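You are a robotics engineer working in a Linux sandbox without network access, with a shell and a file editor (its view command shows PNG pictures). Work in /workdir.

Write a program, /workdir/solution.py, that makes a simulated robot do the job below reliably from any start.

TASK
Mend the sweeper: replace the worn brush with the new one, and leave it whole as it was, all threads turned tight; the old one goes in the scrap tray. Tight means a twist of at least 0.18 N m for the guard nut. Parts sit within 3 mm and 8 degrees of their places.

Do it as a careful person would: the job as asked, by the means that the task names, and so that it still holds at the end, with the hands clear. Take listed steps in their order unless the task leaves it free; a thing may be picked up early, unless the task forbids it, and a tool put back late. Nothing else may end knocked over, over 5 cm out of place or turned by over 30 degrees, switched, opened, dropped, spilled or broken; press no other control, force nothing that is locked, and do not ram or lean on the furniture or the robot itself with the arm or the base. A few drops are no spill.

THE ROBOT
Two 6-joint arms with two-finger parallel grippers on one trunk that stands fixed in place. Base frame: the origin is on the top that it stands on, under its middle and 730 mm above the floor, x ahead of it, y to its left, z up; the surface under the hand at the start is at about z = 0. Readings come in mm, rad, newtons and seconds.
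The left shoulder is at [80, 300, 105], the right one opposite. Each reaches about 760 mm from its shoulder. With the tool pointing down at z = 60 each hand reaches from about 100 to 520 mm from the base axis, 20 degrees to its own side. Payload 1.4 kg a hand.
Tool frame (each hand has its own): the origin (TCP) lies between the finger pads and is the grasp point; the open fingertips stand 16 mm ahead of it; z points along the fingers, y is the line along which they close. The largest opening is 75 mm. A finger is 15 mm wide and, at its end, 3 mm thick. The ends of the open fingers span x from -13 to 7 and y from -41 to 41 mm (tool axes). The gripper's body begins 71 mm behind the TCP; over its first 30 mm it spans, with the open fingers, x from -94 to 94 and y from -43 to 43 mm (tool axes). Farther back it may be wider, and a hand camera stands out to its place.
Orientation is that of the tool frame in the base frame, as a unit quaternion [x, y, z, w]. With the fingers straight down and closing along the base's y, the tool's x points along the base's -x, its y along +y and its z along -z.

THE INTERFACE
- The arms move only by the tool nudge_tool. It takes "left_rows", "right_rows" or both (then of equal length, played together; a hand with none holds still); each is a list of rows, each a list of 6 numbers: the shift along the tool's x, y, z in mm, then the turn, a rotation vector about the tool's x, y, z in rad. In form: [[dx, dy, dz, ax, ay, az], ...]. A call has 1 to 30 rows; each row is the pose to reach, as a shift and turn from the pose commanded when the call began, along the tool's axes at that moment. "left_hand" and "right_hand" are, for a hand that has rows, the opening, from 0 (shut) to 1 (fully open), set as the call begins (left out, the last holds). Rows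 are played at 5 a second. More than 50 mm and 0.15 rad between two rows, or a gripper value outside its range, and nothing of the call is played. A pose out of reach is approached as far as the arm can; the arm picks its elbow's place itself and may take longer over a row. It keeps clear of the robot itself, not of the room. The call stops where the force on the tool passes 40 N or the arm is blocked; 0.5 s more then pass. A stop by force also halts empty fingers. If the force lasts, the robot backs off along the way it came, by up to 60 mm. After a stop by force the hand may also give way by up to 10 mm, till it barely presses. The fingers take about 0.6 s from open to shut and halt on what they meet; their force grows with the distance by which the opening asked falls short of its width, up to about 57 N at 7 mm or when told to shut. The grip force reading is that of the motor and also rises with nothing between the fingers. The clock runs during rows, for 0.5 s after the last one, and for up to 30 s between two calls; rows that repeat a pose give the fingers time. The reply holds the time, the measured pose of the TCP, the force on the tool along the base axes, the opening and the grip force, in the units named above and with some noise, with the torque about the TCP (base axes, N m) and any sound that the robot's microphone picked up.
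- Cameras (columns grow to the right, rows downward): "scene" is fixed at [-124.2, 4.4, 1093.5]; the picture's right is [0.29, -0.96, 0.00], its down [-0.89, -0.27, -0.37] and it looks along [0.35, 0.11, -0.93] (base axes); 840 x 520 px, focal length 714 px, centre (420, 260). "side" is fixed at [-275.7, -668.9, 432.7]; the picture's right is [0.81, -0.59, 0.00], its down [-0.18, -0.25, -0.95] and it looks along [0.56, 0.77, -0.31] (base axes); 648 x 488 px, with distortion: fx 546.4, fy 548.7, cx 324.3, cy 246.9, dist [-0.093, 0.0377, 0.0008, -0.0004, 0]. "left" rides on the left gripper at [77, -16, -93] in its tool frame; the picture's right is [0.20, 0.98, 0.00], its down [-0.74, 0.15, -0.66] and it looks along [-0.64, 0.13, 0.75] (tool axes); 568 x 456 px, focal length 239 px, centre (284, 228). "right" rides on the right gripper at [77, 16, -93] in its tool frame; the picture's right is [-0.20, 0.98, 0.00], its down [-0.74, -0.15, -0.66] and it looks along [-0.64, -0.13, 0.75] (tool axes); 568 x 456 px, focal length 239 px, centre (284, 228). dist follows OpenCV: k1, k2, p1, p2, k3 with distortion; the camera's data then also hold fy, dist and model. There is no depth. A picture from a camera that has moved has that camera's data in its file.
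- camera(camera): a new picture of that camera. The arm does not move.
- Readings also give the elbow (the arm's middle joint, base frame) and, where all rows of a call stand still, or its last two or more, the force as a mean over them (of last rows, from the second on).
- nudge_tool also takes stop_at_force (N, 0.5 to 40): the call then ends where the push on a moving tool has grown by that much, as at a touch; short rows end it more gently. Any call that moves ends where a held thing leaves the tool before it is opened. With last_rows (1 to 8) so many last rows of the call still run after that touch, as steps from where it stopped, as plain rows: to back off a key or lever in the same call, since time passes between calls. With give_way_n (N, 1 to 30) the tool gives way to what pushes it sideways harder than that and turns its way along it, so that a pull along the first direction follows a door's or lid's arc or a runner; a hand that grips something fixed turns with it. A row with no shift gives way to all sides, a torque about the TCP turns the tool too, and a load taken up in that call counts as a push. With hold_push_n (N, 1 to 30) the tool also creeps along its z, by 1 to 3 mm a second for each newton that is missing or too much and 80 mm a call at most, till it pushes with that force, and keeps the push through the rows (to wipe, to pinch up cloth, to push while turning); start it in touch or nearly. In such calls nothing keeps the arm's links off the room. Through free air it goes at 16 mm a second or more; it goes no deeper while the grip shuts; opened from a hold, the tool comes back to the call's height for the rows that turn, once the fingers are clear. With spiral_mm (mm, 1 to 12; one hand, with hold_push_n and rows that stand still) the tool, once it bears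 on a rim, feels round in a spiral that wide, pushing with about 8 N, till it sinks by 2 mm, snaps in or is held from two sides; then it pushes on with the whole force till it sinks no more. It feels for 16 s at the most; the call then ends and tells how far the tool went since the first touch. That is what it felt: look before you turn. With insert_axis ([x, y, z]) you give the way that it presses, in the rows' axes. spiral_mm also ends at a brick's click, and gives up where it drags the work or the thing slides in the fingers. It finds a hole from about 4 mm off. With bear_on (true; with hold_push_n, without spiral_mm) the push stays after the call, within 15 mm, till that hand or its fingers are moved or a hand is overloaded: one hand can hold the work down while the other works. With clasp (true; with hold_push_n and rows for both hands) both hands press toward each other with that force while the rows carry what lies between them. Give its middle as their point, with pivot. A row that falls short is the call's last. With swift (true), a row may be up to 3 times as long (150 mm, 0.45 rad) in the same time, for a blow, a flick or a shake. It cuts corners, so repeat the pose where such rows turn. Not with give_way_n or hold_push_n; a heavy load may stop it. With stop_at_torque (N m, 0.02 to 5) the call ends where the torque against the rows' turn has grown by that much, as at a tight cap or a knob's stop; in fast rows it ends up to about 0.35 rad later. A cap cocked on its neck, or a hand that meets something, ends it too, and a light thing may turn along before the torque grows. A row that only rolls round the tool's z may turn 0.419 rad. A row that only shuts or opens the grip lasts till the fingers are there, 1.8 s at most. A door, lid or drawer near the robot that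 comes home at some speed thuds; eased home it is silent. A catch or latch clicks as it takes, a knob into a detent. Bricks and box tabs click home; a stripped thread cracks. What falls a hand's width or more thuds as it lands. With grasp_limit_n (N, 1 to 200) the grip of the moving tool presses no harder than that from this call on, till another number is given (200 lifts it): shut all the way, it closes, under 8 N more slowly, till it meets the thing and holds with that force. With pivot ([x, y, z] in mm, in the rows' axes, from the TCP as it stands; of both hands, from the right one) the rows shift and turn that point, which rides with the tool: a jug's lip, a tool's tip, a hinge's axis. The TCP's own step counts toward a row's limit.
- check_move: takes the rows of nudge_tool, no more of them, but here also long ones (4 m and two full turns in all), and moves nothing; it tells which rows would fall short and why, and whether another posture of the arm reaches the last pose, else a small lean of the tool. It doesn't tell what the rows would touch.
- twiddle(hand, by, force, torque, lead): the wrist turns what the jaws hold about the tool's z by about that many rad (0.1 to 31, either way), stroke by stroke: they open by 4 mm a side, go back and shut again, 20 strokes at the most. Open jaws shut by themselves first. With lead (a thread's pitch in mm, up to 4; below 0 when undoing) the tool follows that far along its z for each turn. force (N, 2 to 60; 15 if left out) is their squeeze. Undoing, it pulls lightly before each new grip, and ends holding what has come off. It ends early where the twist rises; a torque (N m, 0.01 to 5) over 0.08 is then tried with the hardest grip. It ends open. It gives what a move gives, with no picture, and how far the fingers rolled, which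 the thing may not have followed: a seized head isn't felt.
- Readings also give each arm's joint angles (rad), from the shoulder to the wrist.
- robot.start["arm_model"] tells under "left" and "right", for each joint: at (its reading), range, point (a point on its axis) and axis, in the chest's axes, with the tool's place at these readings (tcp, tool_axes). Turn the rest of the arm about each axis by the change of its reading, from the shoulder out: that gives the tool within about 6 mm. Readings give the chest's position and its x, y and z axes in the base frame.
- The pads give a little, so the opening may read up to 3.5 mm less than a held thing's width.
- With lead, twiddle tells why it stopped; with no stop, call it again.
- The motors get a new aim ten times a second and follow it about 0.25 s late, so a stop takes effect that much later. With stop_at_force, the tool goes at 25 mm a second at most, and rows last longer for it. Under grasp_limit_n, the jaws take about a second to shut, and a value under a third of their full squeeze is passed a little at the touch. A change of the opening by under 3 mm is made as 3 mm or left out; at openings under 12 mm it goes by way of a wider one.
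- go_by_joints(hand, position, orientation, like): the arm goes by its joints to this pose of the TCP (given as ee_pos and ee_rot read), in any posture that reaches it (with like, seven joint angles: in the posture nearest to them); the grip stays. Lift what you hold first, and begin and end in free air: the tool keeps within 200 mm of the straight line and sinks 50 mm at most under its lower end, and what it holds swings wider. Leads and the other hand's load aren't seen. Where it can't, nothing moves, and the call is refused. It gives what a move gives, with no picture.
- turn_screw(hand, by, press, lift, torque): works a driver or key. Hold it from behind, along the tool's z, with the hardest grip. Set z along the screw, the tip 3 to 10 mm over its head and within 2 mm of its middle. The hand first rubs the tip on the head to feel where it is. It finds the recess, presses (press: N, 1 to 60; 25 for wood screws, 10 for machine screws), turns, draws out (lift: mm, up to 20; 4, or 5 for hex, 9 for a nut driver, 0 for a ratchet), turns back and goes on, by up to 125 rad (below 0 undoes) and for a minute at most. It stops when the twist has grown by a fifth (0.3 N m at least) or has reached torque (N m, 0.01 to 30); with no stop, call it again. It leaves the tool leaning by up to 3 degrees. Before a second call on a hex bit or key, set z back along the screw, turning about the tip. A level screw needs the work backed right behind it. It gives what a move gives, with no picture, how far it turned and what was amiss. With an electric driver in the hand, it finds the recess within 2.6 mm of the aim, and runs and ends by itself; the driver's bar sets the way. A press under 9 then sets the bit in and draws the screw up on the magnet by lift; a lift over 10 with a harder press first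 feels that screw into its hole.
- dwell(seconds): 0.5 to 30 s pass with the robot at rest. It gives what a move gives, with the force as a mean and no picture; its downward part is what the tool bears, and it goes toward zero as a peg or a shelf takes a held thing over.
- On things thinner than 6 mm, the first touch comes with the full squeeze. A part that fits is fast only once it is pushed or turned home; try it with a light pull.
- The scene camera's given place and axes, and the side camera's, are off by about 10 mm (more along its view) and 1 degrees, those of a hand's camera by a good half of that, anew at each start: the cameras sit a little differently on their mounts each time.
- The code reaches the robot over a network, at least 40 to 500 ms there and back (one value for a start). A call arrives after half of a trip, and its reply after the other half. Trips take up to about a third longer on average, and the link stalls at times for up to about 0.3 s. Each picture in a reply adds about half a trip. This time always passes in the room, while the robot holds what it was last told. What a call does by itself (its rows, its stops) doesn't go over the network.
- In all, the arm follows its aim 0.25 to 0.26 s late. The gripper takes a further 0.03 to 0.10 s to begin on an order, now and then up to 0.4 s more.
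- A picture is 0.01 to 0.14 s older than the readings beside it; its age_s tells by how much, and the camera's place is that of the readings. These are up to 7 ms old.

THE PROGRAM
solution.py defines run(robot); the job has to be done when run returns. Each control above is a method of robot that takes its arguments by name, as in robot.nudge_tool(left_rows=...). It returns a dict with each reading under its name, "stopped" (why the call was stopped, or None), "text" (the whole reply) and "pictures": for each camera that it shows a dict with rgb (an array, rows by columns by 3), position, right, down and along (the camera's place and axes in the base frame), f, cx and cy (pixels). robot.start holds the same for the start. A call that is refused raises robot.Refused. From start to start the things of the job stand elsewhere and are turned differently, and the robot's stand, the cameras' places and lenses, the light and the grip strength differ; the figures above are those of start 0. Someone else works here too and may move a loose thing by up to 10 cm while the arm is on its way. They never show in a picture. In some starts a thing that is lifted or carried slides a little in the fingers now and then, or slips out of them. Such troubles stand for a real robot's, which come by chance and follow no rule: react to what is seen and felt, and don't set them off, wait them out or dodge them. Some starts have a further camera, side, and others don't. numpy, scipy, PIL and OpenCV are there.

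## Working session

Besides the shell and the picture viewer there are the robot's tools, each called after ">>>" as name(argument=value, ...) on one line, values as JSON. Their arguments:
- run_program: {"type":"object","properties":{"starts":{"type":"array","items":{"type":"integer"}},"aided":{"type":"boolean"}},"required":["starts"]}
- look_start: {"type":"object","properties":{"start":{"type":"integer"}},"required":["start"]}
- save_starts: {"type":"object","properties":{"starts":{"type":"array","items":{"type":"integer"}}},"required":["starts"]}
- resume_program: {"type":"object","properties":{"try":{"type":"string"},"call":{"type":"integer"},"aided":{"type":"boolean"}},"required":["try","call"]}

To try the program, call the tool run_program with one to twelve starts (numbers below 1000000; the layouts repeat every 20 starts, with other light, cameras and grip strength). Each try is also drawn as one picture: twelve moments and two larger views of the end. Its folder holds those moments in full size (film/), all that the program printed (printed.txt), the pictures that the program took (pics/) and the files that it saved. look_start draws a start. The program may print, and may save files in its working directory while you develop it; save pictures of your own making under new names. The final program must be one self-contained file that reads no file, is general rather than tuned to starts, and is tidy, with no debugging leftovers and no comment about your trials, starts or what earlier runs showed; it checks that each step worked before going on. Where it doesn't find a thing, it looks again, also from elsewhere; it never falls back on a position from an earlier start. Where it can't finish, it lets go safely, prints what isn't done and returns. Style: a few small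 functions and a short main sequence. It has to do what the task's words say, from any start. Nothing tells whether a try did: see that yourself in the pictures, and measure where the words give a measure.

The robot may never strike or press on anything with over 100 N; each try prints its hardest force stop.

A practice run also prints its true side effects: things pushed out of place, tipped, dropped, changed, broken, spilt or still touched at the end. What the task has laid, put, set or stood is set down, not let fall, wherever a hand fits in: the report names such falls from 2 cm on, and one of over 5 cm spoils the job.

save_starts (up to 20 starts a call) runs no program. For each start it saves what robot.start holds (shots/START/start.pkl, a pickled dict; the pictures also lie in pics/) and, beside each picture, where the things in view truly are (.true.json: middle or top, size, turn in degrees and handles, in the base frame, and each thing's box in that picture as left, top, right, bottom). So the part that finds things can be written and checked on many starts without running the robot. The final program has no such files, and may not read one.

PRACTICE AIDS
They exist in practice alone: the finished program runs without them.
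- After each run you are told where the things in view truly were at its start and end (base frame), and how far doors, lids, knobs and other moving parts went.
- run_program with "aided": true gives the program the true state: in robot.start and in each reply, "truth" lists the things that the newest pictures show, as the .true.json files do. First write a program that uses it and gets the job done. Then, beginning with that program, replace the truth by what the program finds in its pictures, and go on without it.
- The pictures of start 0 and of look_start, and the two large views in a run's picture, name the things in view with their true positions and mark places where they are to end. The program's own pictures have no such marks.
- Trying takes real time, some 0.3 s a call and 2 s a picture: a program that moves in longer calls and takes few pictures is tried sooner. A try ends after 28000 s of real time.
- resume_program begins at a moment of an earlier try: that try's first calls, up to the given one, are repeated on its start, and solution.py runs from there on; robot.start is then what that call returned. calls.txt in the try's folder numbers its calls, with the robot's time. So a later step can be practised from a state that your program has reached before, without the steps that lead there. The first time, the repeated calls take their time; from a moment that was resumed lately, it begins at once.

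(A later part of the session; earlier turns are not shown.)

>>> run_program(starts=[80,81,92,93,86,76,95,97,83,99,66,70], aided=true)

```text
start 80: the program ran to its end; ended at 1383 s after 607 calls; force stops 0; side effects: none; picture: runs/015_start80/film.png
truly, at the start (base frame, mm): brush middle [294.0, -236.0, 25.0], turned -102.0 degrees; brush guard middle [300.0, 90.0, 77.0], turned -90.0 degrees; guard nut middle [300.0, 187.0, 87.0], turned -90.0 degrees; guard nut middle [300.0, -7.0, 87.0], turned -90.0 degrees; worn brush middle [300.0, 90.0, 67.0], turned -90.0 degrees; scrap tray top [210.0, 410.0, 4.0], turned -90.0 degrees; left drive wheel middle [268.0, 232.0, 67.0], turned to -0.0 degrees (shut 0.0, open 360.0); brush holder middle [293.0, -236.0, 13.0], turned -12.0 degrees; service leaflet middle [502.0, 459.0, 133.0], turned -86.0 degrees; upturned sweeper middle [300.0, 90.0, 49.0], turned -90.0 degrees; scrap tray middle [210.0, 410.0, 15.0], turned -90.0 degrees; right drive wheel middle [268.0, -52.0, 67.0], turned to -0.0 degrees (shut 0.0, open 360.0); desk lamp middle [520.0, -699.0, 258.0], turned -30.0 degrees
truly, at the end (base frame, mm): brush middle [301.0, 91.0, 66.0], turned -90.0 degrees; brush guard middle [301.0, 90.0, 76.0], turned -90.0 degrees; guard nut middle [301.0, 187.0, 87.0], turned -136.0 degrees; guard nut middle [301.0, -7.0, 87.0], turned -141.0 degrees; worn brush middle [213.0, 414.0, 21.0], turned 90.0 degrees; scrap tray top [210.0, 410.0, 4.0], turned -90.0 degrees; left drive wheel middle [269.0, 232.0, 67.0], turned to -0.0 degrees (shut 0.0, open 360.0); scrap tray middle [210.0, 410.0, 15.0], turned -90.0 degrees; brush holder middle [290.0, -236.0, 13.0], turned -12.0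 degrees; upturned sweeper middle [301.0, 90.0, 49.0], turned -90.0 degrees; right drive wheel middle [269.0, -52.0, 67.0], turned to -0.0 degrees (shut 0.0, open 360.0); service leaflet middle [502.0, 459.0, 133.0], turned -86.0 degrees; cube bin middle [210.0, -720.0, 93.0], turned -90.0 degrees
truly, parts that move: left drive wheel turns from 0 (shut) to 360 (open) degrees: -0 at the start, -0 to -0 on the way, -0 at the end; right drive wheel turns from 0 (shut) to 360 (open) degrees: -0 at the start, -0 to -0 on the way, -0 at the end
Trouble: the left nut slipped out (forced at [206. 153. 124.])
Trouble: the left nut slipped out (forced at [217. 161. 119.])
Trouble: the worn brush slipped out (forced at [302.  94. 145.])
Trouble: the new brush slipped out (forced at [ 294. -250.  141.])
Trouble: the right nut was dropped on purpose at [-3.  7.  0.]
Trouble: the right nut slipped out (forced at [173.  19. 123.])
Trouble: the left nut was dropped on purpose at [-3. -5.  0.]
The sweeper is mended.

start 81: the program ran to its end; ended at 1368 s after 597 calls; force stops 0; side effects: none; picture: runs/015_start81/film.png
truly, at the start (base frame, mm): brush middle [382.0, -344.0, 25.0], turned -96.0 degrees; brush guard middle [400.0, -60.0, 77.0], turned -90.0 degrees; guard nut middle [400.0, 37.0, 87.0], turned -90.0 degrees; guard nut middle [400.0, -157.0, 87.0], turned -90.0 degrees; worn brush middle [400.0, -60.0, 67.0], turned -90.0 degrees; scrap tray top [310.0, 260.0, 4.0], turned -90.0 degrees; right drive wheel middle [368.0, -202.0, 67.0], turned to -0.0 degrees (shut 0.0, open 360.0); brush holder middle [382.0, -344.0, 13.0], turned -6.0 degrees; scrap tray middle [310.0, 260.0, 15.0], turned -90.0 degrees; service leaflet middle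 [590.0, 309.0, 133.0], turned -91.0 degrees; left drive wheel middle [368.0, 82.0, 67.0], turned to -0.0 degrees (shut 0.0, open 360.0); upturned sweeper middle [400.0, -60.0, 49.0], turned -90.0 degrees
truly, at the end (base frame, mm): brush middle [400.0, -57.0, 66.0], turned -90.0 degrees; brush guard middle [400.0, -58.0, 76.0], turned -90.0 degrees; guard nut middle [400.0, 39.0, 87.0], turned -99.0 degrees; guard nut middle [401.0, -155.0, 87.0], turned -103.0 degrees; worn brush middle [311.0, 262.0, 21.0], turned -89.0 degrees; scrap tray top [310.0, 260.0, 4.0], turned -90.0 degrees; scrap tray middle [310.0, 260.0, 15.0], turned -90.0 degrees; brush holder middle [380.0, -343.0, 13.0], turned -6.0 degrees; right drive wheel middle [369.0, -200.0, 67.0], turned to -0.0 degrees (shut 0.0, open 360.0); left drive wheel middle [367.0, 84.0, 67.0], turned to -0.0 degrees (shut 0.0, open 360.0); upturned sweeper middle [400.0, -58.0, 49.0], turned -90.0 degrees; service leaflet middle [590.0, 309.0, 133.0], turned -91.0 degrees
truly, parts that move: right drive wheel turns from 0 (shut) to 360 (open) degrees: -0 at the start, -0 to -0 on the way, -0 at the end; left drive wheel turns from 0 (shut) to 360 (open) degrees: -0 at the start, -0 to -0 on the way, -0 at the end
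Trouble: the guard slipped out (forced at [355. -53. 118.])
Trouble: the guard slipped out (forced at [374. -52. 121.])
Trouble: the new brush slipped out (forced at [ 378. -338.   45.])
Trouble: the right nut slipped out (forced at [ 276. -107.  105.])
Trouble: the right nut slipped out (forced at [ 305. -115.  125.])
Trouble: the left nut was dropped on purpose at [-32. -48.   0.]
Trouble: the left nut slipped out (forced at [362.   0. 114.])
The sweeper is mended.

start 92: the program ran to its end; ended at 1976 s after 700 calls; force stops 0; side effects: none; picture: runs/015_start92/film.png
truly, at the start (base frame, mm): brush middle [230.0, -356.0, 25.0], turned -69.0 degrees; brush guard middle [350.0, -10.0, 77.0], turned -90.0 degrees; guard nut middle [350.0, 87.0, 87.0], turned -90.0 degrees; guard nut middle [350.0, -107.0, 87.0], turned -90.0 degrees; worn brush middle [350.0, -10.0, 67.0], turned -90.0 degrees; scrap tray top [260.0, 310.0, 4.0], turned -90.0 degrees; right drive wheel middle [318.0, -152.0, 67.0], turned to -0.0 degrees (shut 0.0, open 360.0); scrap tray middle [260.0, 310.0, 15.0], turned -90.0 degrees; service leaflet middle [572.0, 356.0, 133.0], turned -89.0 degrees; left drive wheel middle [318.0, 132.0, 67.0], turned to -0.0 degrees (shut 0.0, open 360.0); brush holder middle [230.0, -356.0, 13.0], turned 21.0 degrees; upturned sweeper middle [350.0, -10.0, 49.0], turned -90.0 degrees
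truly, at the end (base frame, mm): brush middle [352.0, -9.0, 66.0], turned -90.0 degrees; brush guard middle [351.0, -10.0, 77.0], turned -90.0 degrees; guard nut middle [358.0, 127.0, 85.0], turned -91.0 degrees; guard nut middle [352.0, -107.0, 87.0], turned -52.0 degrees; worn brush middle [257.0, 310.0, 21.0], turned -90.0 degrees; scrap tray top [260.0, 310.0, 4.0], turned -90.0 degrees; brush holder middle [232.0, -355.0, 13.0], turned 21.0 degrees; scrap tray middle [260.0, 310.0, 15.0], turned -90.0 degrees; right drive wheel middle [320.0, -152.0, 67.0], turned to -0.0 degrees (shut 0.0, open 360.0); left drive wheel middle [319.0, 132.0, 67.0], turned to -6.7 degrees (shut 0.0, open 360.0); upturned sweeper middle [351.0, -10.0, 49.0], turned -90.0 degrees; service leaflet middle [593.0, 353.0, 133.0], turned -85.0 degrees
truly, parts that move: right drive wheel turns from 0 (shut) to 360 (open) degrees: -0 at the start, -0 to -0 on the way, -0 at the end; left drive wheel turns from 0 (shut) to 360 (open) degrees: -0 at the start, -6.7 to -0 on the way, -6.7 at the end
Trouble: the left nut slipped out (forced at [262.  61. 120.])
Trouble: the right nut slipped out (forced at [272. -87. 121.])
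Trouble: the worn brush slipped out (forced at [365.  43. 151.])
Trouble: the new brush slipped out (forced at [ 233. -353.   68.])
Trouble: the new brush slipped out
Trouble: the right nut was dropped on purpose at [-32.  49.   0.]
Trouble: the right nut slipped out (forced at [224. -76. 122.])
Trouble: the right arm can't reach [340. 122. 140.]
Trouble: the left nut wasn't where it had been
Trouble: the left nut wasn't found
Trouble: the left nut wasn't where it had been
Trouble: the left nut wasn't found
Trouble: the left nut wasn't where it had been
Trouble: the left nut wasn't where it had been
Trouble: the left nut wasn't reached: the right arm came to the end of its reach
Trouble: the right arm came to the end of its reach
Trouble: the right arm came to the end of its reach
Trouble: the right arm came to the end of its reach
Trouble: the right arm came to the end of its reach
Not done: screw the left nut tight

start 93: the program ran to its end; ended at 1297 s after 577 calls; force stops 0; side effects: none; picture: runs/015_start93/film.png
truly, at the start (base frame, mm): brush middle [309.0, -250.0, 25.0], turned -89.0 degrees; brush guard middle [300.0, 90.0, 77.0], turned -90.0 degrees; guard nut middle [300.0, 187.0, 87.0], turned -90.0 degrees; guard nut middle [300.0, -7.0, 87.0], turned -90.0 degrees; worn brush middle [300.0, 90.0, 67.0], turned -90.0 degrees; scrap tray top [210.0, 410.0, 4.0], turned -90.0 degrees; left drive wheel middle [268.0, 232.0, 67.0], turned to -0.0 degrees (shut 0.0, open 360.0); brush holder middle [308.0, -250.0, 13.0], turned 1.0 degrees; service leaflet middle [529.0, 465.0, 133.0], turned -91.0 degrees; upturned sweeper middle [300.0, 90.0, 49.0], turned -90.0 degrees; scrap tray middle [210.0, 410.0, 15.0],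 turned -90.0 degrees; right drive wheel middle [268.0, -52.0, 67.0], turned to -0.0 degrees (shut 0.0, open 360.0); desk lamp middle [520.0, -699.0, 258.0], turned -30.0 degrees
truly, at the end (base frame, mm): brush middle [301.0, 91.0, 66.0], turned -90.0 degrees; brush guard middle [301.0, 89.0, 76.0], turned -90.0 degrees; guard nut middle [301.0, 187.0, 87.0], turned -103.0 degrees; guard nut middle [301.0, -7.0, 87.0], turned -85.0 degrees; worn brush middle [210.0, 410.0, 21.0], turned 90.0 degrees; scrap tray top [210.0, 410.0, 4.0], turned -90.0 degrees; left drive wheel middle [269.0, 232.0, 67.0], turned to -0.0 degrees (shut 0.0, open 360.0); scrap tray middle [210.0, 410.0, 15.0], turned -90.0 degrees; brush holder middle [308.0, -250.0, 13.0], turned 1.0 degrees; upturned sweeper middle [301.0, 90.0, 49.0], turned -90.0 degrees; right drive wheel middle [269.0, -52.0, 67.0], turned to -0.0 degrees (shut 0.0, open 360.0); service leaflet middle [529.0, 465.0, 133.0], turned -91.0 degrees; cube bin middle [210.0, -720.0, 93.0], turned -90.0 degrees
truly, parts that move: left drive wheel turns from 0 (shut) to 360 (open) degrees: -0 at the start, -0 to -0 on the way, -0 at the end; right drive wheel turns from 0 (shut) to 360 (open) degrees: -0 at the start, -0 to -0 on the way, -0 at the end
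Trouble: the left nut slipped out (forced at [177. 151. 122.])
Trouble: the right nut slipped out (forced at [205.  17. 117.])
Trouble: the guard slipped out (forced at [237.  81. 118.])
Trouble: the right nut was dropped on purpose at [16. 31.  0.]
Trouble: the right nut needs another grip
Trouble: the right nut slipped out
Trouble: the left nut slipped out (forced at [244. 141. 120.])
The sweeper is mended.

start 86: the program ran to its end; ended at 2476 s after 804 calls; force stops 0; side effects: none; picture: runs/015_start86/film.png
truly, at the start (base frame, mm): brush middle [358.0, -401.0, 25.0], turned -120.0 degrees; brush guard middle [400.0, -110.0, 77.0], turned -90.0 degrees; guard nut middle [400.0, -13.0, 87.0], turned -90.0 degrees; guard nut middle [400.0, -207.0, 87.0], turned -90.0 degrees; worn brush middle [400.0, -110.0, 67.0], turned -90.0 degrees; scrap tray top [310.0, 210.0, 4.0], turned -90.0 degrees; right drive wheel middle [368.0, -252.0, 67.0], turned to -0.0 degrees (shut 0.0, open 360.0); scrap tray middle [310.0, 210.0, 15.0], turned -90.0 degrees; brush holder middle [358.0, -401.0, 13.0], turned -30.0 degrees; service leaflet middle [592.0, 256.0, 133.0], turned -89.0 degrees; upturned sweeper middle [400.0, -110.0, 49.0], turned -90.0 degrees; left drive wheel middle [368.0, 32.0, 67.0], turned to -0.0 degrees (shut 0.0, open 360.0)
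truly, at the end (base frame, mm): brush middle [400.0, -109.0, 66.0], turned -90.0 degrees; brush guard middle [399.0, -110.0, 77.0], turned -90.0 degrees; guard nut middle [410.0, -9.0, 92.0], turned -70.0 degrees; guard nut middle [400.0, -207.0, 87.0], turned -116.0 degrees; worn brush middle [304.0, 208.0, 21.0], turned -90.0 degrees; scrap tray top [310.0, 210.0, 4.0], turned -90.0 degrees; scrap tray middle [310.0, 210.0, 15.0], turned -90.0 degrees; right drive wheel middle [368.0, -252.0, 67.0], turned to -0.0 degrees (shut 0.0, open 360.0); brush holder middle [358.0, -401.0, 13.0], turned -30.0 degrees; upturned sweeper middle [400.0, -110.0, 49.0], turned -90.0 degrees; left drive wheel middle [368.0, 32.0, 67.0], turned to -0.0 degrees (shut 0.0, open 360.0); service leaflet middle [592.0, 256.0, 133.0], turned -89.0 degrees
truly, parts that move: right drive wheel turns from 0 (shut) to 360 (open) degrees: -0 at the start, -0 to -0 on the way, -0 at the end; left drive wheel turns from 0 (shut) to 360 (open) degrees: -0 at the start, -0 to -0 on the way, -0 at the end
Trouble: the left nut slipped out (forced at [278. -33. 104.])
Trouble: the left nut slipped out (forced at [278. -36. 103.])
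Trouble: the guard slipped out (forced at [ 343. -104.   93.])
Trouble: the new brush slipped out (forced at [ 383. -389.   66.])
Trouble: the guard slipped out (forced at [343. -99. 113.])
Trouble: the right nut slipped out (forced at [ 282. -160.  122.])
Trouble: the left nut was dropped on purpose at [6. 4. 0.]
Trouble: the left nut wasn't where it had been
Trouble: the left nut wasn't where it had been
Trouble: the left nut wasn't where it had been
Trouble: the left nut wasn't where it had been
Trouble: the left nut wasn't where it had been
Trouble: the left nut wasn't where it had been
Trouble: the left nut wasn't found
Trouble: the left nut wasn't found
Trouble: the left nut wasn't where it had been
Trouble: the left nut wasn't found
Trouble: the left nut wasn't found
Not done: screw the left nut tight

start 76: the program ran to its end; ended at 1369 s after 634 calls; force stops 0; side effects: none; picture: runs/015_start76/film.png
truly, at the start (base frame, mm): brush middle [310.0, -287.0, 25.0], turned -89.0 degrees; brush guard middle [300.0, 40.0, 77.0], turned -90.0 degrees; guard nut middle [300.0, 137.0, 87.0], turned -90.0 degrees; guard nut middle [300.0, -57.0, 87.0], turned -90.0 degrees; worn brush middle [300.0, 40.0, 67.0], turned -90.0 degrees; scrap tray top [210.0, 360.0, 4.0], turned -90.0 degrees; left drive wheel middle [268.0, 182.0, 67.0], turned to -0.0 degrees (shut 0.0, open 360.0); brush holder middle [309.0, -287.0, 13.0], turned 1.0 degrees; scrap tray middle [210.0, 360.0, 15.0], turned -90.0 degrees; service leaflet middle [438.0, 421.0, 133.0], turned -88.0 degrees; right drive wheel middle [268.0, -102.0, 67.0], turned to -0.0 degrees (shut 0.0, open 360.0); upturned sweeper middle [300.0, 40.0, 49.0], turned -90.0 degrees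; desk lamp middle [520.0, -749.0, 258.0], turned -30.0 degrees
truly, at the end (base frame, mm): brush middle [300.0, 41.0, 66.0], turned -90.0 degrees; brush guard middle [300.0, 39.0, 76.0], turned -90.0 degrees; guard nut middle [301.0, 137.0, 87.0], turned 5.0 degrees; guard nut middle [301.0, -57.0, 87.0], turned -111.0 degrees; worn brush middle [209.0, 360.0, 21.0], turned 90.0 degrees; scrap tray top [210.0, 360.0, 4.0], turned -90.0 degrees; scrap tray middle [210.0, 360.0, 15.0], turned -90.0 degrees; left drive wheel middle [268.0, 182.0, 67.0], turned to -0.0 degrees (shut 0.0, open 360.0); brush holder middle [308.0, -287.0, 13.0], turned 1.0 degrees; service leaflet middle [438.0, 421.0, 133.0], turned -88.0 degrees; right drive wheel middle [269.0, -102.0, 67.0], turned to -0.0 degrees (shut 0.0, open 360.0); upturned sweeper middle [301.0, 40.0, 49.0], turned -90.0 degrees
truly, parts that move: left drive wheel turns from 0 (shut) to 360 (open) degrees: -0 at the start, -0 to -0 on the way, -0 at the end; right drive wheel turns from 0 (shut) to 360 (open) degrees: -0 at the start, -0 to -0 on the way, -0 at the end
Trouble: the left nut slipped out (forced at [295. 125. 119.])
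Trouble: the guard slipped out (forced at [300.  25. 113.])
Trouble: the guard slipped out (forced at [271.  26. 118.])
Trouble: the worn brush slipped out (forced at [307.  80. 146.])
Trouble: the right nut slipped out (forced at [171. -38. 120.])
Trouble: the right nut slipped out (forced at [168. -40. 116.])
Trouble: the left nut was dropped on purpose at [ 2. -9.  0.]
Trouble: the left nut slipped out (forced at [172.  94. 120.])
The sweeper is mended.

start 95: the program ran to its end; ended at 1752 s after 659 calls; force stops 0; side effects: service rover was pushed out of place; picture: runs/015_start95/film.png
truly, at the start (base frame, mm): brush middle [333.0, -289.0, 25.0], turned -103.0 degrees; brush guard middle [400.0, 40.0, 77.0], turned -90.0 degrees; guard nut middle [400.0, 137.0, 87.0], turned -90.0 degrees; guard nut middle [400.0, -57.0, 87.0], turned -90.0 degrees; worn brush middle [400.0, 40.0, 67.0], turned -90.0 degrees; scrap tray top [310.0, 360.0, 4.0], turned -90.0 degrees; left drive wheel middle [368.0, 182.0, 67.0], turned to -0.0 degrees (shut 0.0, open 360.0); brush holder middle [332.0, -289.0, 13.0], turned -13.0 degrees; scrap tray middle [310.0, 360.0, 15.0], turned -90.0 degrees; right drive wheel middle [368.0, -102.0, 67.0], turned to -0.0 degrees (shut 0.0, open 360.0); service leaflet middle [585.0, 413.0, 133.0], turned -89.0 degrees; upturned sweeper middle [400.0, 40.0, 49.0], turned -90.0 degrees
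truly, at the end (base frame, mm): brush middle [304.0, -59.0, 66.0], turned -2.0 degrees; brush guard middle [303.0, -60.0, 77.0], turned -2.0 degrees; guard nut middle [183.0, -62.0, 83.0], turned 9.0 degrees; guard nut middle [400.0, -62.0, 87.0], turned -43.0 degrees; worn brush middle [311.0, 364.0, 21.0], turned -90.0 degrees; scrap tray top [310.0, 360.0, 4.0], turned -90.0 degrees; brush holder middle [342.0, -316.0, 13.0], turned -19.0 degrees; scrap tray middle [310.0, 360.0, 15.0], turned -90.0 degrees; left drive wheel middle [161.0, -87.0, 67.0], turned to -0.0 degrees (shut 0.0, open 360.0); upturned sweeper middle [303.0, -59.0, 49.0], turned -2.0 degrees; right drive wheel middle [444.0, -95.0, 67.0], turned to -0.0 degrees (shut 0.0, open 360.0); service leaflet middle [585.0, 413.0, 133.0], turned -89.0 degrees; cube bin middle [310.0, -770.0, 93.0], turned -90.0 degrees
truly, parts that move: left drive wheel turns from 0 (shut) to 360 (open) degrees: -0 at the start, -0 to -0 on the way, -0 at the end; right drive wheel turns from 0 (shut) to 360 (open) degrees: -0 at the start, -0 to -0 on the way, -0 at the end
Trouble: the left nut slipped out (forced at [279. 108. 119.])
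Trouble: the right nut slipped out (forced at [272. -20. 104.])
Trouble: the guard slipped out (forced at [337.  31. 104.])
Trouble: the worn brush slipped out (forced at [405.  43. 144.])
Trouble: the new brush slipped out (forced at [ 375. -232.  160.])
Trouble: the right nut slipped out (forced at [395. -55. 126.])
Trouble: the sweeper wasn't where it had been
Trouble: the left nut was dropped on purpose at [-8. -4.  0.]
Trouble: the left nut wasn't where it had been
Trouble: the left nut wasn't where it had been
Trouble: the left nut wasn't where it had been
Trouble: the left nut wasn't where it had been
Trouble: the left nut wasn't where it had been
Trouble: the left nut wasn't where it had been
Trouble: the left nut wasn't where it had been
Trouble: the left nut wasn't where it had been
Trouble: the left nut wasn't where it had been
Trouble: the left nut wasn't where it had been
Trouble: the left nut wasn't where it had been
Not done: screw the left nut tight

start 97: the program ran to its end; ended at 1300 s after 573 calls; force stops 0; side effects: none; picture: runs/015_start97/film.png
truly, at the start (base frame, mm): brush middle [237.0, -351.0, 25.0], turned -122.0 degrees; brush guard middle [400.0, -60.0, 77.0], turned -90.0 degrees; guard nut middle [400.0, 37.0, 87.0], turned -90.0 degrees; guard nut middle [400.0, -157.0, 87.0], turned -90.0 degrees; worn brush middle [400.0, -60.0, 67.0], turned -90.0 degrees; scrap tray top [310.0, 260.0, 4.0], turned -90.0 degrees; right drive wheel middle [368.0, -202.0, 67.0], turned to -0.0 degrees (shut 0.0, open 360.0); scrap tray middle [310.0, 260.0, 15.0], turned -90.0 degrees; brush holder middle [236.0, -351.0, 13.0], turned -32.0 degrees; service leaflet middle [609.0, 319.0, 133.0], turned -89.0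 degrees; left drive wheel middle [368.0, 82.0, 67.0], turned to -0.0 degrees (shut 0.0, open 360.0); upturned sweeper middle [400.0, -60.0, 49.0], turned -90.0 degrees
truly, at the end (base frame, mm): brush middle [402.0, -60.0, 66.0], turned -90.0 degrees; brush guard middle [400.0, -61.0, 77.0], turned -90.0 degrees; guard nut middle [401.0, 36.0, 87.0], turned -107.0 degrees; guard nut middle [401.0, -158.0, 87.0], turned -95.0 degrees; worn brush middle [307.0, 262.0, 21.0], turned -90.0 degrees; scrap tray top [310.0, 260.0, 4.0], turned -90.0 degrees; brush holder middle [233.0, -349.0, 13.0], turned -33.0 degrees; scrap tray middle [310.0, 260.0, 15.0], turned -90.0 degrees; right drive wheel middle [369.0, -203.0, 67.0], turned to -0.0 degrees (shut 0.0, open 360.0); left drive wheel middle [369.0, 81.0, 67.0], turned to -0.0 degrees (shut 0.0, open 360.0); upturned sweeper middle [401.0, -61.0, 49.0], turned -90.0 degrees; service leaflet middle [609.0, 319.0, 133.0], turned -89.0 degrees
truly, parts that move: right drive wheel turns from 0 (shut) to 360 (open) degrees: -0 at the start, -0 to -0 on the way, -0 at the end; left drive wheel turns from 0 (shut) to 360 (open) degrees: -0 at the start, -0 to -0 on the way, -0 at the end
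Trouble: the left nut slipped out (forced at [313.  11. 118.])
Trouble: the guard slipped out (forced at [404. -70. 121.])
Trouble: the worn brush slipped out (forced at [406. -53. 132.])
Trouble: the new brush slipped out (forced at [ 263. -344.  155.])
Trouble: the right nut was dropped on purpose at [16. 37.  0.]
Trouble: the left nut slipped out (forced at [272. -12. 112.])
Trouble: the left nut was dropped on purpose at [-5. -5.  0.]
The sweeper is mended.

start 83: the program ran to its end; ended at 1821 s after 533 calls; force stops 0; side effects: none; picture: runs/015_start83/film.png
truly, at the start (base frame, mm): brush middle [309.0, -282.0, 25.0], turned -72.0 degrees; brush guard middle [400.0, 40.0, 77.0], turned -90.0 degrees; guard nut middle [400.0, 137.0, 87.0], turned -90.0 degrees; guard nut middle [400.0, -57.0, 87.0], turned -90.0 degrees; worn brush middle [400.0, 40.0, 67.0], turned -90.0 degrees; scrap tray top [310.0, 360.0, 4.0], turned -90.0 degrees; left drive wheel middle [368.0, 182.0, 67.0], turned to -0.0 degrees (shut 0.0, open 360.0); brush holder middle [308.0, -282.0, 13.0], turned 18.0 degrees; scrap tray middle [310.0, 360.0, 15.0], turned -90.0 degrees; right drive wheel middle [368.0, -102.0, 67.0], turned to -0.0 degrees (shut 0.0, open 360.0); service leaflet middle [616.0, 410.0, 133.0], turned -89.0 degrees; upturned sweeper middle [400.0, 40.0, 49.0], turned -90.0 degrees
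truly, at the end (base frame, mm): brush middle [401.0, 40.0, 66.0], turned -90.0 degrees; brush guard middle [400.0, 39.0, 77.0], turned -90.0 degrees; guard nut middle [273.0, 99.0, 78.0], turned -86.0 degrees; guard nut middle [413.0, -54.0, 92.0], turned -48.0 degrees; worn brush middle [312.0, 363.0, 21.0], turned -90.0 degrees; scrap tray top [310.0, 360.0, 4.0], turned -90.0 degrees; scrap tray middle [310.0, 360.0, 15.0], turned -90.0 degrees; brush holder middle [311.0, -281.0, 13.0], turned 18.0 degrees; left drive wheel middle [368.0, 182.0, 67.0], turned to 0.0 degrees (shut 0.0, open 360.0); right drive wheel middle [368.0, -102.0, 67.0], turned to 0.0 degrees (shut 0.0, open 360.0); upturned sweeper middle [400.0, 40.0, 49.0], turned -90.0 degrees; service leaflet middle [616.0, 410.0, 133.0], turned -89.0 degrees
truly, parts that move: left drive wheel turns from 0 (shut) to 360 (open) degrees: -0 at the start, -0 to -0 on the way, 0 at the end; right drive wheel turns from 0 (shut) to 360 (open) degrees: -0 at the start, -0 to -0 on the way, 0 at the end
Trouble: the left nut slipped out (forced at [286. 115. 123.])
Trouble: the new brush slipped out (forced at [ 323. -280.  101.])
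Trouble: the right nut was dropped on purpose at [9. 2. 0.]
Trouble: the right nut wasn't where it had been
Trouble: the right nut wasn't where it had been
Trouble: the right nut wasn't where it had been
Trouble: the right nut wasn't where it had been
Trouble: the right nut wasn't found
Trouble: the right nut wasn't where it had been
Trouble: the right nut wasn't found
Trouble: the right nut wasn't where it had been
Trouble: the right nut wasn't where it had been
Trouble: the right nut wasn't found
Trouble: the right nut wasn't found
Not done: screw the right nut tight; screw the left nut tight

start 99: the program ran to its end; ended at 1963 s after 622 calls; force stops 0; side effects: none; picture: runs/015_start99/film.png
truly, at the start (base frame, mm): brush middle [229.0, -389.0, 25.0], turned -55.0 degrees; brush guard middle [400.0, -60.0, 77.0], turned -90.0 degrees; guard nut middle [400.0, 37.0, 87.0], turned -90.0 degrees; guard nut middle [400.0, -157.0, 87.0], turned -90.0 degrees; worn brush middle [400.0, -60.0, 67.0], turned -90.0 degrees; scrap tray top [310.0, 260.0, 4.0], turned -90.0 degrees; right drive wheel middle [368.0, -202.0, 67.0], turned to -0.0 degrees (shut 0.0, open 360.0); scrap tray middle [310.0, 260.0, 15.0], turned -90.0 degrees; service leaflet middle [612.0, 307.0, 133.0], turned -94.0 degrees; left drive wheel middle [368.0, 82.0, 67.0], turned to -0.0 degrees (shut 0.0, open 360.0); brush holder middle [228.0, -389.0, 13.0], turned 35.0 degrees; upturned sweeper middle [400.0, -60.0, 49.0], turned -90.0 degrees
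truly, at the end (base frame, mm): brush middle [401.0, -60.0, 66.0], turned -90.0 degrees; brush guard middle [400.0, -60.0, 77.0], turned -90.0 degrees; guard nut middle [272.0, -3.0, 78.0], turned -109.0 degrees; guard nut middle [438.0, -130.0, 83.0], turned -9.0 degrees; worn brush middle [312.0, 263.0, 21.0], turned -89.0 degrees; scrap tray top [310.0, 260.0, 4.0], turned -90.0 degrees; brush holder middle [214.0, -399.0, 13.0], turned 32.0 degrees; scrap tray middle [310.0, 260.0, 15.0], turned -90.0 degrees; right drive wheel middle [368.0, -202.0, 67.0], turned to -0.0 degrees (shut 0.0, open 360.0); left drive wheel middle [369.0, 82.0, 67.0], turned to -0.0 degrees (shut 0.0, open 360.0); upturned sweeper middle [401.0, -60.0, 49.0], turned -90.0 degrees; service leaflet middle [612.0, 307.0, 133.0], turned -94.0 degrees
truly, parts that move: right drive wheel turns from 0 (shut) to 360 (open) degrees: -0 at the start, -0 to -0 on the way, -0 at the end; left drive wheel turns from 0 (shut) to 360 (open) degrees: -0 at the start, -0 to -0 on the way, -0 at the end
Trouble: the right nut slipped out (forced at [ 354. -143.  121.])
Trouble: the right nut slipped out (forced at [ 297. -129.  122.])
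Trouble: the worn brush slipped out (forced at [408. -50.  98.])
Trouble: the new brush slipped out (forced at [ 243. -392.  143.])
Trouble: the guard slipped out (forced at [398. -68. 106.])
Trouble: the right nut was dropped on purpose at [32. 25.  0.]
Trouble: the right nut needs another grip
Trouble: the right nut wasn't where it had been
Trouble: the right nut wasn't where it had been
Trouble: the right nut wasn't where it had been
Trouble: the right nut wasn't where it had been
Trouble: the right nut wasn't where it had been
Trouble: the right nut wasn't where it had been
Trouble: the right nut wasn't found
Trouble: the right nut wasn't found
Trouble: the right nut wasn't found
Trouble: the right nut wasn't found
Not done: screw the right nut tight; screw the left nut tight

start 66: the program ran to its end; ended at 1192 s after 534 calls; force stops 0; side effects: none; picture: runs/015_start66/film.png
truly, at the start (base frame, mm): brush middle [358.0, -401.0, 25.0], turned -120.0 degrees; brush guard middle [400.0, -110.0, 77.0], turned -90.0 degrees; guard nut middle [400.0, -13.0, 87.0], turned -90.0 degrees; guard nut middle [400.0, -207.0, 87.0], turned -90.0 degrees; worn brush middle [400.0, -110.0, 67.0], turned -90.0 degrees; scrap tray top [310.0, 210.0, 4.0], turned -90.0 degrees; right drive wheel middle [368.0, -252.0, 67.0], turned to -0.0 degrees (shut 0.0, open 360.0); scrap tray middle [310.0, 210.0, 15.0], turned -90.0 degrees; brush holder middle [358.0, -401.0, 13.0], turned -30.0 degrees; service leaflet middle [592.0, 256.0, 133.0], turned -89.0 degrees; upturned sweeper middle [400.0, -110.0, 49.0], turned -90.0 degrees; left drive wheel middle [368.0, 32.0, 67.0], turned to -0.0 degrees (shut 0.0, open 360.0)
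truly, at the end (base frame, mm): brush middle [401.0, -110.0, 66.0], turned -90.0 degrees; brush guard middle [400.0, -111.0, 76.0], turned -90.0 degrees; guard nut middle [400.0, -14.0, 87.0], turned -100.0 degrees; guard nut middle [401.0, -208.0, 87.0], turned -115.0 degrees; worn brush middle [311.0, 217.0, 21.0], turned -90.0 degrees; scrap tray top [310.0, 210.0, 4.0], turned -90.0 degrees; scrap tray middle [310.0, 210.0, 15.0], turned -90.0 degrees; right drive wheel middle [369.0, -253.0, 67.0], turned to -0.0 degrees (shut 0.0, open 360.0); brush holder middle [356.0, -400.0, 13.0], turned -29.0 degrees; upturned sweeper middle [401.0, -111.0, 49.0], turned -90.0 degrees; left drive wheel middle [368.0, 31.0, 67.0], turned to -0.0 degrees (shut 0.0, open 360.0); service leaflet middle [592.0, 256.0, 133.0], turned -89.0 degrees
truly, parts that move: right drive wheel turns from 0 (shut) to 360 (open) degrees: -0 at the start, -0 to -0 on the way, -0 at the end; left drive wheel turns from 0 (shut) to 360 (open) degrees: -0 at the start, -0 to -0 on the way, -0 at the end
Trouble: the worn brush slipped out (forced at [ 413. -120.   95.])
Trouble: the new brush slipped out
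Trouble: the guard slipped out (forced at [ 344. -101.  120.])
Trouble: the right nut slipped out (forced at [ 285. -163.  114.])
Trouble: the right nut was dropped on purpose at [16. 41.  0.]
Trouble: the right arm can't reach [431.  44. 114.]
The sweeper is mended.

start 70: the program ran to its end; ended at 1440 s after 534 calls; force stops 0; side effects: none; picture: runs/015_start70/film.png
truly, at the start (base frame, mm): brush middle [402.0, -371.0, 25.0], turned -72.0 degrees; brush guard middle [400.0, -60.0, 77.0], turned -90.0 degrees; guard nut middle [400.0, 37.0, 87.0], turned -90.0 degrees; guard nut middle [400.0, -157.0, 87.0], turned -90.0 degrees; worn brush middle [400.0, -60.0, 67.0], turned -90.0 degrees; scrap tray top [310.0, 260.0, 4.0], turned -90.0 degrees; right drive wheel middle [368.0, -202.0, 67.0], turned to -0.0 degrees (shut 0.0, open 360.0); brush holder middle [402.0, -371.0, 13.0], turned 18.0 degrees; scrap tray middle [310.0, 260.0, 15.0], turned -90.0 degrees; service leaflet middle [612.0, 305.0, 133.0], turned -90.0 degrees; left drive wheel middle [368.0, 82.0, 67.0], turned to -0.0 degrees (shut 0.0, open 360.0); upturned sweeper middle [400.0, -60.0, 49.0], turned -90.0 degrees
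truly, at the end (base frame, mm): brush middle [401.0, -59.0, 66.0], turned -90.0 degrees; brush guard middle [400.0, -60.0, 77.0], turned -90.0 degrees; guard nut middle [407.0, 61.0, 83.0], turned -111.0 degrees; guard nut middle [401.0, -157.0, 87.0], turned -21.0 degrees; worn brush middle [313.0, 257.0, 21.0], turned -91.0 degrees; scrap tray top [310.0, 260.0, 4.0], turned -90.0 degrees; right drive wheel middle [370.0, -202.0, 67.0], turned to -0.0 degrees (shut 0.0, open 360.0); scrap tray middle [310.0, 260.0, 15.0], turned -90.0 degrees; brush holder middle [401.0, -371.0, 13.0], turned 18.0 degrees; left drive wheel middle [369.0, 82.0, 67.0], turned to -0.0 degrees (shut 0.0, open 360.0); upturned sweeper middle [401.0, -60.0, 49.0], turned -90.0 degrees; service leaflet middle [612.0, 305.0, 133.0], turned -90.0 degrees
truly, parts that move: right drive wheel turns from 0 (shut) to 360 (open) degrees: -0 at the start, -0 to -0 on the way, -0 at the end; left drive wheel turns from 0 (shut) to 360 (open) degrees: -0 at the start, -0 to -0 on the way, -0 at the end
Trouble: the right nut slipped out (forced at [ 376. -171.  119.])
Trouble: the right nut slipped out (forced at [ 386. -174.  125.])
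Trouble: the worn brush slipped out (forced at [398. -69. 131.])
Trouble: the new brush needs another grip
Trouble: the right arm stopped in row 2 (right hand): the held thing left the tool; the commanded pose is now the measured one
Trouble: the right nut was dropped on purpose at [16. 29.  0.]
Trouble: the left nut was dropped on purpose at [2. 6. 0.]
Trouble: the left nut slipped out (forced at [378.  28. 119.])
Trouble: the left nut wasn't reached: the right arm came to the end of its reach
Trouble: the right arm came to the end of its reach
Trouble: the right arm came to the end of its reach
Trouble: the right arm came to the end of its reach
Trouble: the right arm came to the end of its reach
Trouble: the right arm came to the end of its reach
Trouble: the right arm came to the end of its reach
Trouble: the right arm came to the end of its reach
Trouble: the right arm came to the end of its reach
Trouble: the right arm came to the end of its reach
Not done: screw the left nut tight
```

```bash
cd /workdir; n=$(grep -n "right nut slipped out (forced at \[395" runs/015_start95/dbg.txt | cut -d: -f1); sed -n "$((n-8)),$((n+120))p" runs/015_start95/dbg.txt | grep -v "refit.*False" | sed 's/right joints allow.*//' | cut -c1-250
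```

```text
  TRUE [('guard nut', [275.0, -18.0, 99.0], -55.0, 0)]
  [358] {'right_rows': '1x[-2.03, -0.26, -4.81, 0.0, 0.0, -0.0]'} t=770.4 p=[264.0, -6.1, 129.3] F=[0.7, -0.5, -0.5] M=[0.03, 0.01, -0.02] w=24.5 g=57.3 
  TRUE [('guard nut', [275.0, -18.0, 104.0], -55.0, 0)]
  [359] {'right_rows': '6x[-36.43, -107.87, 7.51, 0.08, -0.01, 0.21]'} t=772.1 p=[376.3, -30.0, 136.5] F=[0.4, 1.1, 1.5] M=[0.03, -0.01, 0.0] w=24.5 g=57.8 
  TRUE [('guard nut', [384.0, -38.0, 113.0], -67.0, 1)]
  [360] {'right_hand': 0.51, 'right_rows': '1x[-6.25, -18.92, 2.61, 0.01, -0.0, 0.03]'} t=772.9 p=[393.3, -36.9, 136.4] F=[-0.5, 0.3, -0.7] M=[0.05, 0.01, -0.01] w=38.8 g=0.0 
  TRUE [('guard nut', [384.0, -38.0, 87.0], -67.0, 0)]
  [361] {'right_hand': 0.23, 'right_rows': '3x[-0.0, 0.0, 0.0, -0.0, 0.0, 0.0]'} t=774.2 p=[394.7, -36.7, 136.9] F=[-0.6, 0.9, 1.2] M=[0.0, -0.01, 0.02] w=17.7 g=0.0 
TROUBLE 361 the right nut slipped out (forced at [395. -55. 126.])
  [362] {'right_rows': '6x[71.02, 9.34, -74.63, 0.02, 0.02, 0.09]'} t=776.0 p=[323.5, -94.8, 177.5] F=[0.3, 0.2, 1.1] M=[-0.02, -0.02, 0.0] w=17.7 g=0.0 
  [363] {'camera': 'right'}
look 81 r 275 0.88 surprise [-0.6  2.8  1.2] [ 0.2 -0.1  0.1] at [ -73.3 -148.7  167.5]
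  refit right nut True 30 0.91 [-16.8  18.1   0.1] [0.1 0.7 0. ] at [-16.8 -78.9  87.1] [0.1 0.7 0. ]
  locate right nut [-16.8 -78.9  87.1] [0.1 0.7 0. ]
grip right nut [(np.float64(1.04), 'r', '[-0.  -5.5 12.9] [-119.3  119.3   15.7]')]
  [364] {'right_hand': 0.59, 'right_rows': '9x[-74.41, 18.36, 48.81, 0.18, -0.01, 0.68]'} t=784.2 p=[378.1, -29.1, 159.7] F=[-0.8, -1.2, -1.9] M=[0.03, 0.01, 0.05] w=43.5 g=0.3 
  [365] {'camera': 'right'}
look 82 r 292 0.92 surprise [ 0.8 -1.3  0.3] [ 0.   0.1 -0.5] at [-20.4 -80.1 150.4]
  refit right nut True 62 0.89 [-0.1  0.4  0.1] [-0.  0. -0.] at [-16.9 -78.5  87.1] [-0.  0. -0.]
  locate right nut [-16.9 -78.5  87.1] [-0.  0. -0.]
  [366] {'right_hand': 0.59, 'right_rows': '15x[5.04, -6.72, 25.11, -0.34, 0.01, -1.27]'} t=788.0 p=[380.4, -32.4, 128.7] F=[-0.3, 0.2, 0.5] M=[-0.02, 0.0, -0.04] w=43.5 g=0.0 
  [367] {'right_rows': '1x[2.58, -0.0, 7.06, -0.0, -0.0, 0.0]'} t=788.8 p=[380.5, -32.5, 122.5] F=[0.2, 0.6, 0.0] M=[0.0, -0.01, -0.02] w=43.5 g=0.0 
  [368] {'right_rows': '11x[-0.0, -0.0, 0.0, 0.0, 0.0, -0.0]'} t=791.5 p=[380.6, -33.7, 122.4] F=[1.1, 0.1, -0.8] M=[0.0, 0.0, 0.0] w=43.5 g=0.0 
  settle [-2.1  1.7  3. ] [0. 0. 0.]
  [369] {'camera': 'right'}
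look 83 r 362 0.93 surprise [ 0.7 -0.5 -0.5] [-0.3 -0.2  0.2] at [-16.3 -85.5 113.5]
  refit right nut True 65 0.93 [ 0.2 -0.2  0.1] [0. 0. 0.] at [-16.7 -78.8  87.1] [ 0.  0. -0.]
  locate right nut [-16.7 -78.8  87.1] [ 0.  0. -0.]
  [370] {'right_rows': '11x[-1.51, 2.05, -2.01, -0.0, -0.0, 0.0]'} t=794.5 p=[379.1, -31.7, 123.5] F=[0.9, 1.3, 1.0] M=[-0.02, 0.0, -0.02] w=43.5 g=0.0 
  [371] {'right_rows': '16x[5.7, -0.1, 15.48, -0.0, -0.0, 0.0]'} t=798.3 p=[378.1, -32.1, 108.3] F=[0.2, -0.4, -0.5] M=[0.02, 0.0, -0.03] w=43.5 g=0.0 
  [372] {'right_hand': 0.23, 'right_rows': '4x[0.0, 0.0, -0.0, -0.0, 0.0, 0.0]'} t=799.8 p=[378.6, -31.6, 108.5] F=[0.2, 0.0, 0.3] M=[-0.05, 0.03, 0.01] w=24.5 g=57.2 
pick right nut 24.5 57.2 [ 0.1 -0.5  1. ] [ 0.2  0.2 -0.1]
  [373] {'camera': 'right'}
look 84 r 309 0.89 surprise [ 0.5 -0.2 -0.1] [0. 0. 0.] at [-17.6 -84.   99.1]
held 46 1.0 [-0.1  0.1  1.1] [ 0.3  0.2 -0.1]
  [374] {'stop_at_force': 14, 'right_rows': '6x[-8.32, -0.33, -21.95, 0.0, 0.0, -0.0]'} t=801.8 p=[378.6, -31.9, 134.7] F=[-0.8, -0.4, -0.1] M=[0.0, 0.02, -0.03] w=24.5 g=57.2 
  TRUE [('guard nut', [385.0, -38.0, 114.0], -67.0, 1)]
  [375] {'right_rows': '6x[12.76, -18.56, -0.95, 0.14, -0.0, 0.5]'} t=803.6 p=[392.0, -46.3, 128.1] F=[-0.9, -1.0, -1.3] M=[0.03, 0.0, 0.02] w=24.5 g=57.1 
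  TRUE [('guard nut', [398.0, -53.0, 107.0], -96.0, 0)]
  [376] {'camera': 'right'}
look 85 r 268 0.9 surprise [-0.7  1.4  0. ] [ 0.3 -0.   0.2] at [ -4.6 -98.6 118.4]
  load right nut 44 0.96 [-0. -0.  0.] | 44 [ 0.   0.2 -0.1] [0.8 0.  0. ] at [ -1.6 -93.1 106.7] [  0.    0.  -43.9]
  [377] {'right_rows': '11x[2.74, -1.88, 6.57, 0.0, 0.0, 0.0]'} t=806.6 p=[395.0, -50.3, 122.2] F=[-0.3, -0.6, -1.7] M=[0.03, -0.01, 0.0] w=24.5 g=57.4 
  TRUE [('guard nut', [402.0, -58.0, 101.0], -97.0, 1)]
  settle [-2.6  1.2  1.9] [-1.3  1.   1.8]
  [378] {'camera': 'right'}
look 86 r 250 0.88 surprise [ 0.3 -1.5  0.3] [-0.1  0.1 -0.1] at [  -2.5 -101.1  112.6]
  load right nut 46 1.0 [-0. -0.  0.] | 47 [-0.   0.1 -0.1] [ 0.7 -0.  -0. ] at [  1.7 -98.7 101.1] [  0.    0.  -45.3]
hover right nut [2.4 0.1 8.1] [ 0.  -0.3 -0.3]
  [379] {'right_rows': '11x[-0.14, 1.95, 0.27, -0.0, -0.0, -0.0]'} t=809.5 p=[392.2, -48.0, 119.7] F=[0.1, -0.6, -0.2] M=[0.01, 0.0, 0.01] w=24.5 g=56.7 
  TRUE [('guard nut', [399.0, -56.0, 99.0], -97.0, 1)]
  settle [-1.   0.5  4.3] [-2.1  1.1  1.9]
  [380] {'camera': 'right'}
look 87 r 250 0.88 surprise [ 0.1 -0.  -0.1] [ 0.  -0.  -0.1] at [  -4.9 -100.3  110.5]
  load right nut 46 1.0 [ 0. -0. -0.] | 47 [ 0.1  0.1 -0.1] [ 0.4 -0.  -0. ] at [ -0.9 -96.5  98.6] [  0.    0.  -44.9]
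hover right nut [-1.  -0.3  5.6] [-0.2 -0.2  0.1]
  [381] {'right_rows': '14x[1.36, -0.81, 4.28, -0.0, 0.0, -0.0]'} t=813.0 p=[393.2, -48.5, 116.6] F=[0.3, -0.6, 0.0] M=[-0.03, 0.0, -0.01] w=24.5 g=56.9 
  TRUE [('guard nut', [400.0, -56.0, 96.0], -97.0, 0)]
  [382] {'right_rows': '30x[1.32, -0.16, 3.77, 0.0, 0.0, -0.0]'} t=819.6 p=[393.4, -48.4, 114.2] F=[-0.3, 0.5, 1.0] M=[0.01, 0.02, 0.0] w=24.5 g=57.2 
  TRUE [('guard nut', [400.0, -56.0, 93.0], -96.0, 0)]
  [383] {'right_rows': '11x[0.0, 0.0, 0.0, -0.0, 0.0, 0.0]'} t=822.4 p=[393.2, -48.3, 114.2] F=[1.2, -0.6, 0.2] M=[0.09, 0.26, 0.0] w=24.5 g=56.9 
  [384] {'camera': 'right'}
look 88 r 245 0.88 surprise [ 0.1 -0.8 -0. ] [0.  0.  0.1] at [  -3.9 -100.6  104.8]
  load right nut 47 1.0 [ 0.  -0.1 -0. ] | 47 [ 0.  -0.1 -0. ] [ 0.4 -0.  -0. ] at [  0.  -97.4  93. ] [  0.    0.  -44.8]
seat down 5 [0. 0. 0.] right nut [ 0.3 -0.3  0. ] [-0.1  0.2  0.2] [ 1.2 -0.6  0.2]
  [385] {'right_rows': '12x[0.55, 0.53, 3.0, 0.0, -0.0, 0.0]'} t=825.5 p=[393.1, -48.1, 114.1] F=[0.5, 0.8, 2.2] M=[0.0, 0.13, 0.04] w=24.5 g=56.8 
  [386] {'camera': 'right'}
look 89 r 242 0.88 surprise [ 0.1 -0.3  0.2] [-0.   0.1 -0.1] at [  -3.9 -101.2  104.6]
  load right nut 47 1.0 [-0.  -0.1 -0. ] | 47 [-0.  -0.2 -0. ] [ 0.5 -0.  -0. ] at [  0.1 -97.5  93. ] [  0.    0.  -45.2]
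seat home right nut [ 0.4 -0.3  0. ] [ 0.2  0.2 -0.1] [0.5 0.8 2.2]
  [387] {'right_rows': '1x[-1.4, 0.48, -3.58, 0.0, -0.0, -0.0]'} t=826.4 p=[393.0, -48.2, 114.2] F=[-0.4, -0.3, -1.0] M=[0.05, 0.07, -0.02] w=24.5 g=57.4 
  [388] {'right_hand': 0.59, 'right_rows': '4x[-0.0, 0.0, 0.0, 0.0, 0.0, -0.0]'} t=828.0 p=[393.0, -48.1, 114.2] F=[-0.8, -0.7, -0.5] M=[0.02, -0.01, -0.04] w=44.5 g=0.1 
  [389] {'right_rows': '4x[-7.42, -1.16, -20.63, -0.0, -0.0, 0.0]'} t=829.3 p=[394.4, -49.7, 139.0] F=[-1.6, -1.5, -0.5] M=[0.02, -0.03, 0.04] w=44.5 g=0.2 
  [390] {'camera': 'right'}
look 90 r 304 0.92 surprise [-0.6  2.   0.3] [-0.  -0.1  0.2] at [  -2.4 -102.9  129.5]
  refit right nut True 65 0.93 [-0.  -0.1  0. ] [ 0. -0. -0.] at [ -0.1 -97.6  93. ] [  0.   -0.  -45.2]
  locate right nut [ -0.1 -97.6  93. ] [  0.   -0.  -45.2]
strokes [ 15. -74.  74.]
  [391] {'right_hand': 0.59, 'right_rows': '2x[-2.72, -0.48, -8.4, 0.03, -0.0, 0.11]'} t=830.6 p=[394.1, -49.4, 145.7] F=[-0.2, -0.9, -0.6] M=[0.01, 0.01, 0.02] w=44.5 g=0.1 
  [392] {'camera': 'right'}
look 91 r 313 0.91 surprise [-0.3  0.2 -0.3] [0.  0.1 0.1] at [  -3.4 -100.8  136.4]
strokes [ 15. -74.  74.]
  [393] {'right_rows': '15x[0.27, -7.11, 11.22, -0.33, 0.01, -1.25]'} t=834.4 p=[401.7, -52.4, 136.8] F=[-0.7, -0.2, -0.3] M=[0.01, 0.01, -0.03] w=44.5 g=0.1 
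  [394] {'camera': 'right'}
look 92 r 358 0.93 surprise [ 2.  -0.9  0.5] [-0.3 -0.4 -0.2] at [   3.8 -102.4  128.5]
  [395] {'right_rows': '15x[-6.45, 6.57, 0.79, 0.32, -0.01, 1.24]'} t=838.1 p=[393.7, -49.3, 131.5] F=[0.4, 0.2, -0.4] M=[0.0, 0.0, 0.03] w=44.5 g=0.0 
  [396] {'camera': 'right'}
look 93 r 292 0.91 surprise [-1.1 -0.4 -0.9] [0.2 0.4 0.1] at [  -2.2 -101.2  122.6]
  [397] {'right_rows': '15x[-5.74, 4.67, 2.5, 0.34, -0.01, 1.27]'} t=841.8 p=[394.5, -41.7, 137.3] F=[-1.1, -1.8, -1.0] M=[0.06, -0.02, 0.07] w=44.5 g=0.0 
  [398] {'camera': 'right'}
look 94 r 219 0.87 surprise [-0.4  1.6  0.8] [ 0.3  0.1 -0.3] at [ -3.7 -94.5 128.2]
  [399] {'right_rows': '11x[0.4, -1.44, 6.59, 0.0, -0.0, -0.0]'} t=844.7 p=[395.1, -42.9, 127.6] F=[-0.4, -1.3, -0.4] M=[0.01, -0.01, 0.0] w=44.5 g=0.0 
  [400] {'right_rows': '16x[3.77, -1.41, 15.47, 0.0, 0.0, 0.0]'} t=848.5 p=[396.5, -41.9, 109.2] F=[0.9, 0.2, 0.4] M=[-0.02, -0.01, 0.01] w=44.5 g=0.0 
  descent [ 2.3  0.2 -4.9]
  [401] {'swift': True, 'right_hand': 0.59, 'right_rows': '15x[-10.09, -4.38, 2.3, -0.67, 0.01, -2.51]'} t=852.1 p=[400.6, -52.4, 114.4] F=[-0.6, -0.2, -1.2] M=[-0.02, 0.0, 0.01] w=44.5 g=0.0 
  settle [-0.9  0.5 -0.5] [0. 0. 0.]
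  swing 0.0 6.0 [ 0.9 -0.6  0.3]
  [402] {'swift': False, 'right_hand': 0.27, 'right_rows': '24x[-9.41, 2.26, 8.35, 0.67, -0.01, 2.51]'} t=857.7 p=[393.4, -42.8, 113.9] F=[-0.8, -0.5, 1.6] M=[-0.01, -0.06, 0.06] w=24.8 g=56.8 
  swing 4.5 5.6 [-0.8 -0.6 -0. ]
  [403] {'swift': True, 'right_hand': 0.59, 'right_rows': '15x[-11.17, -3.97, -2.14, -0.67, 0.01, -2.51]'} t=861.2 p=[400.9, -52.4, 113.6] F=[-1.0, -0.2, -1.1] M=[-0.03, -0.01, 0.01] w=43.9 g=0.0 
  settle [-1.7  0.8 -0.4] [-0.5  0.3 -0.3]
  swing 0.0 5.6 [ 1.2 -0.5 -0.1]
  [404] {'swift': False, 'right_hand': 0.27, 'right_rows': '24x[-9.55, 2.41, 8.14, 0.67, -0.01, 2.51]'} t=867.0 p=[393.3, -42.7, 112.6] F=[-1.6, -0.7, -0.3] M=[0.12, -0.09, -0.01] w=24.8 g=56.4 
  swing 4.5 5.2 [-0.9 -0.6 -0.9]
  [405] {'swift': True, 'right_hand': 0.59, 'right_rows': '15x[-11.17, -3.97, -2.14, -0.67, 0.01, -2.51]'} t=870.6 p=[399.5, -52.2, 112.6] F=[-1.5, 0.1, -0.8] M=[0.04, -0.01, 0.02] w=43.9 g=0.1 
  settle [-1.   0.8  0.1] [-1.2  0.6 -0.4]
  swing 0.0 5.2 [-0.2 -0.3 -0.6]
  [406] {'swift': True, 'right_hand': 0.27, 'right_rows': '15x[-10.36, 1.45, 4.41, 0.67, -0.01, 2.51]'} t=874.4 p=[393.0, -42.2, 113.6] F=[0.5, 0.7, 2.4] M=[-0.15, 0.15, 0.12] w=24.8 g=56.6 
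  swing 4.5 4.8 [-1.1  0.   0.6]
  [407] {'swift': True, 'right_hand': 0.59, 'right_rows': '15x[-10.35, -4.28, 1.24, -0.67, 0.01, -2.51]'} t=878.0 p=[399.1, -52.1, 112.9] F=[-2.1, -1.4, 0.3] M=[0.0, 0.03, 0.0] w=43.9 g=0.0 
  settle [-0.4  0.9 -0.3] [-1.1  0.7 -0.1]
  swing 0.0 4.8 [-0.6 -0.2  0.1]
  [408] {'swift': True, 'right_hand': 0.27, 'right_rows': '15x[-10.08, 1.28, 4.78, 0.67, -0.01, 2.51]'} t=881.7 p=[393.8, -42.7, 113.4] F=[0.3, 0.3, 0.2] M=[-0.28, 0.07, 0.03] w=24.5 g=56.3 
  swing 4.5 4.3 [-0.3 -0.5  0.7]
  [409] {'swift': True, 'right_hand': 0.59, 'right_rows': '15x[-10.35, -4.28, 1.24, -0.67, 0.01, -2.51]'} t=885.3 p=[399.7, -52.1, 112.4] F=[-1.1, -0.1, -0.4] M=[-0.02, -0.02, 0.04] w=43.5 g=0.1 
  settle [-0.6  1.  -0.3] [-0.7  0.8 -0.2]
  swing 0.0 4.3 [ 0.  -0.2  0. ]
  [410] {'swift': True, 'right_hand': 0.27, 'right_rows': '15x[-10.23, 1.61, 4.75, 0.67, -0.01, 2.51]'} t=889.1 p=[394.0, -42.9, 112.0] F=[-0.5, -0.1, 1.4] M=[-0.28, 0.1, -0.02] w=24.5 g=56.5 
```

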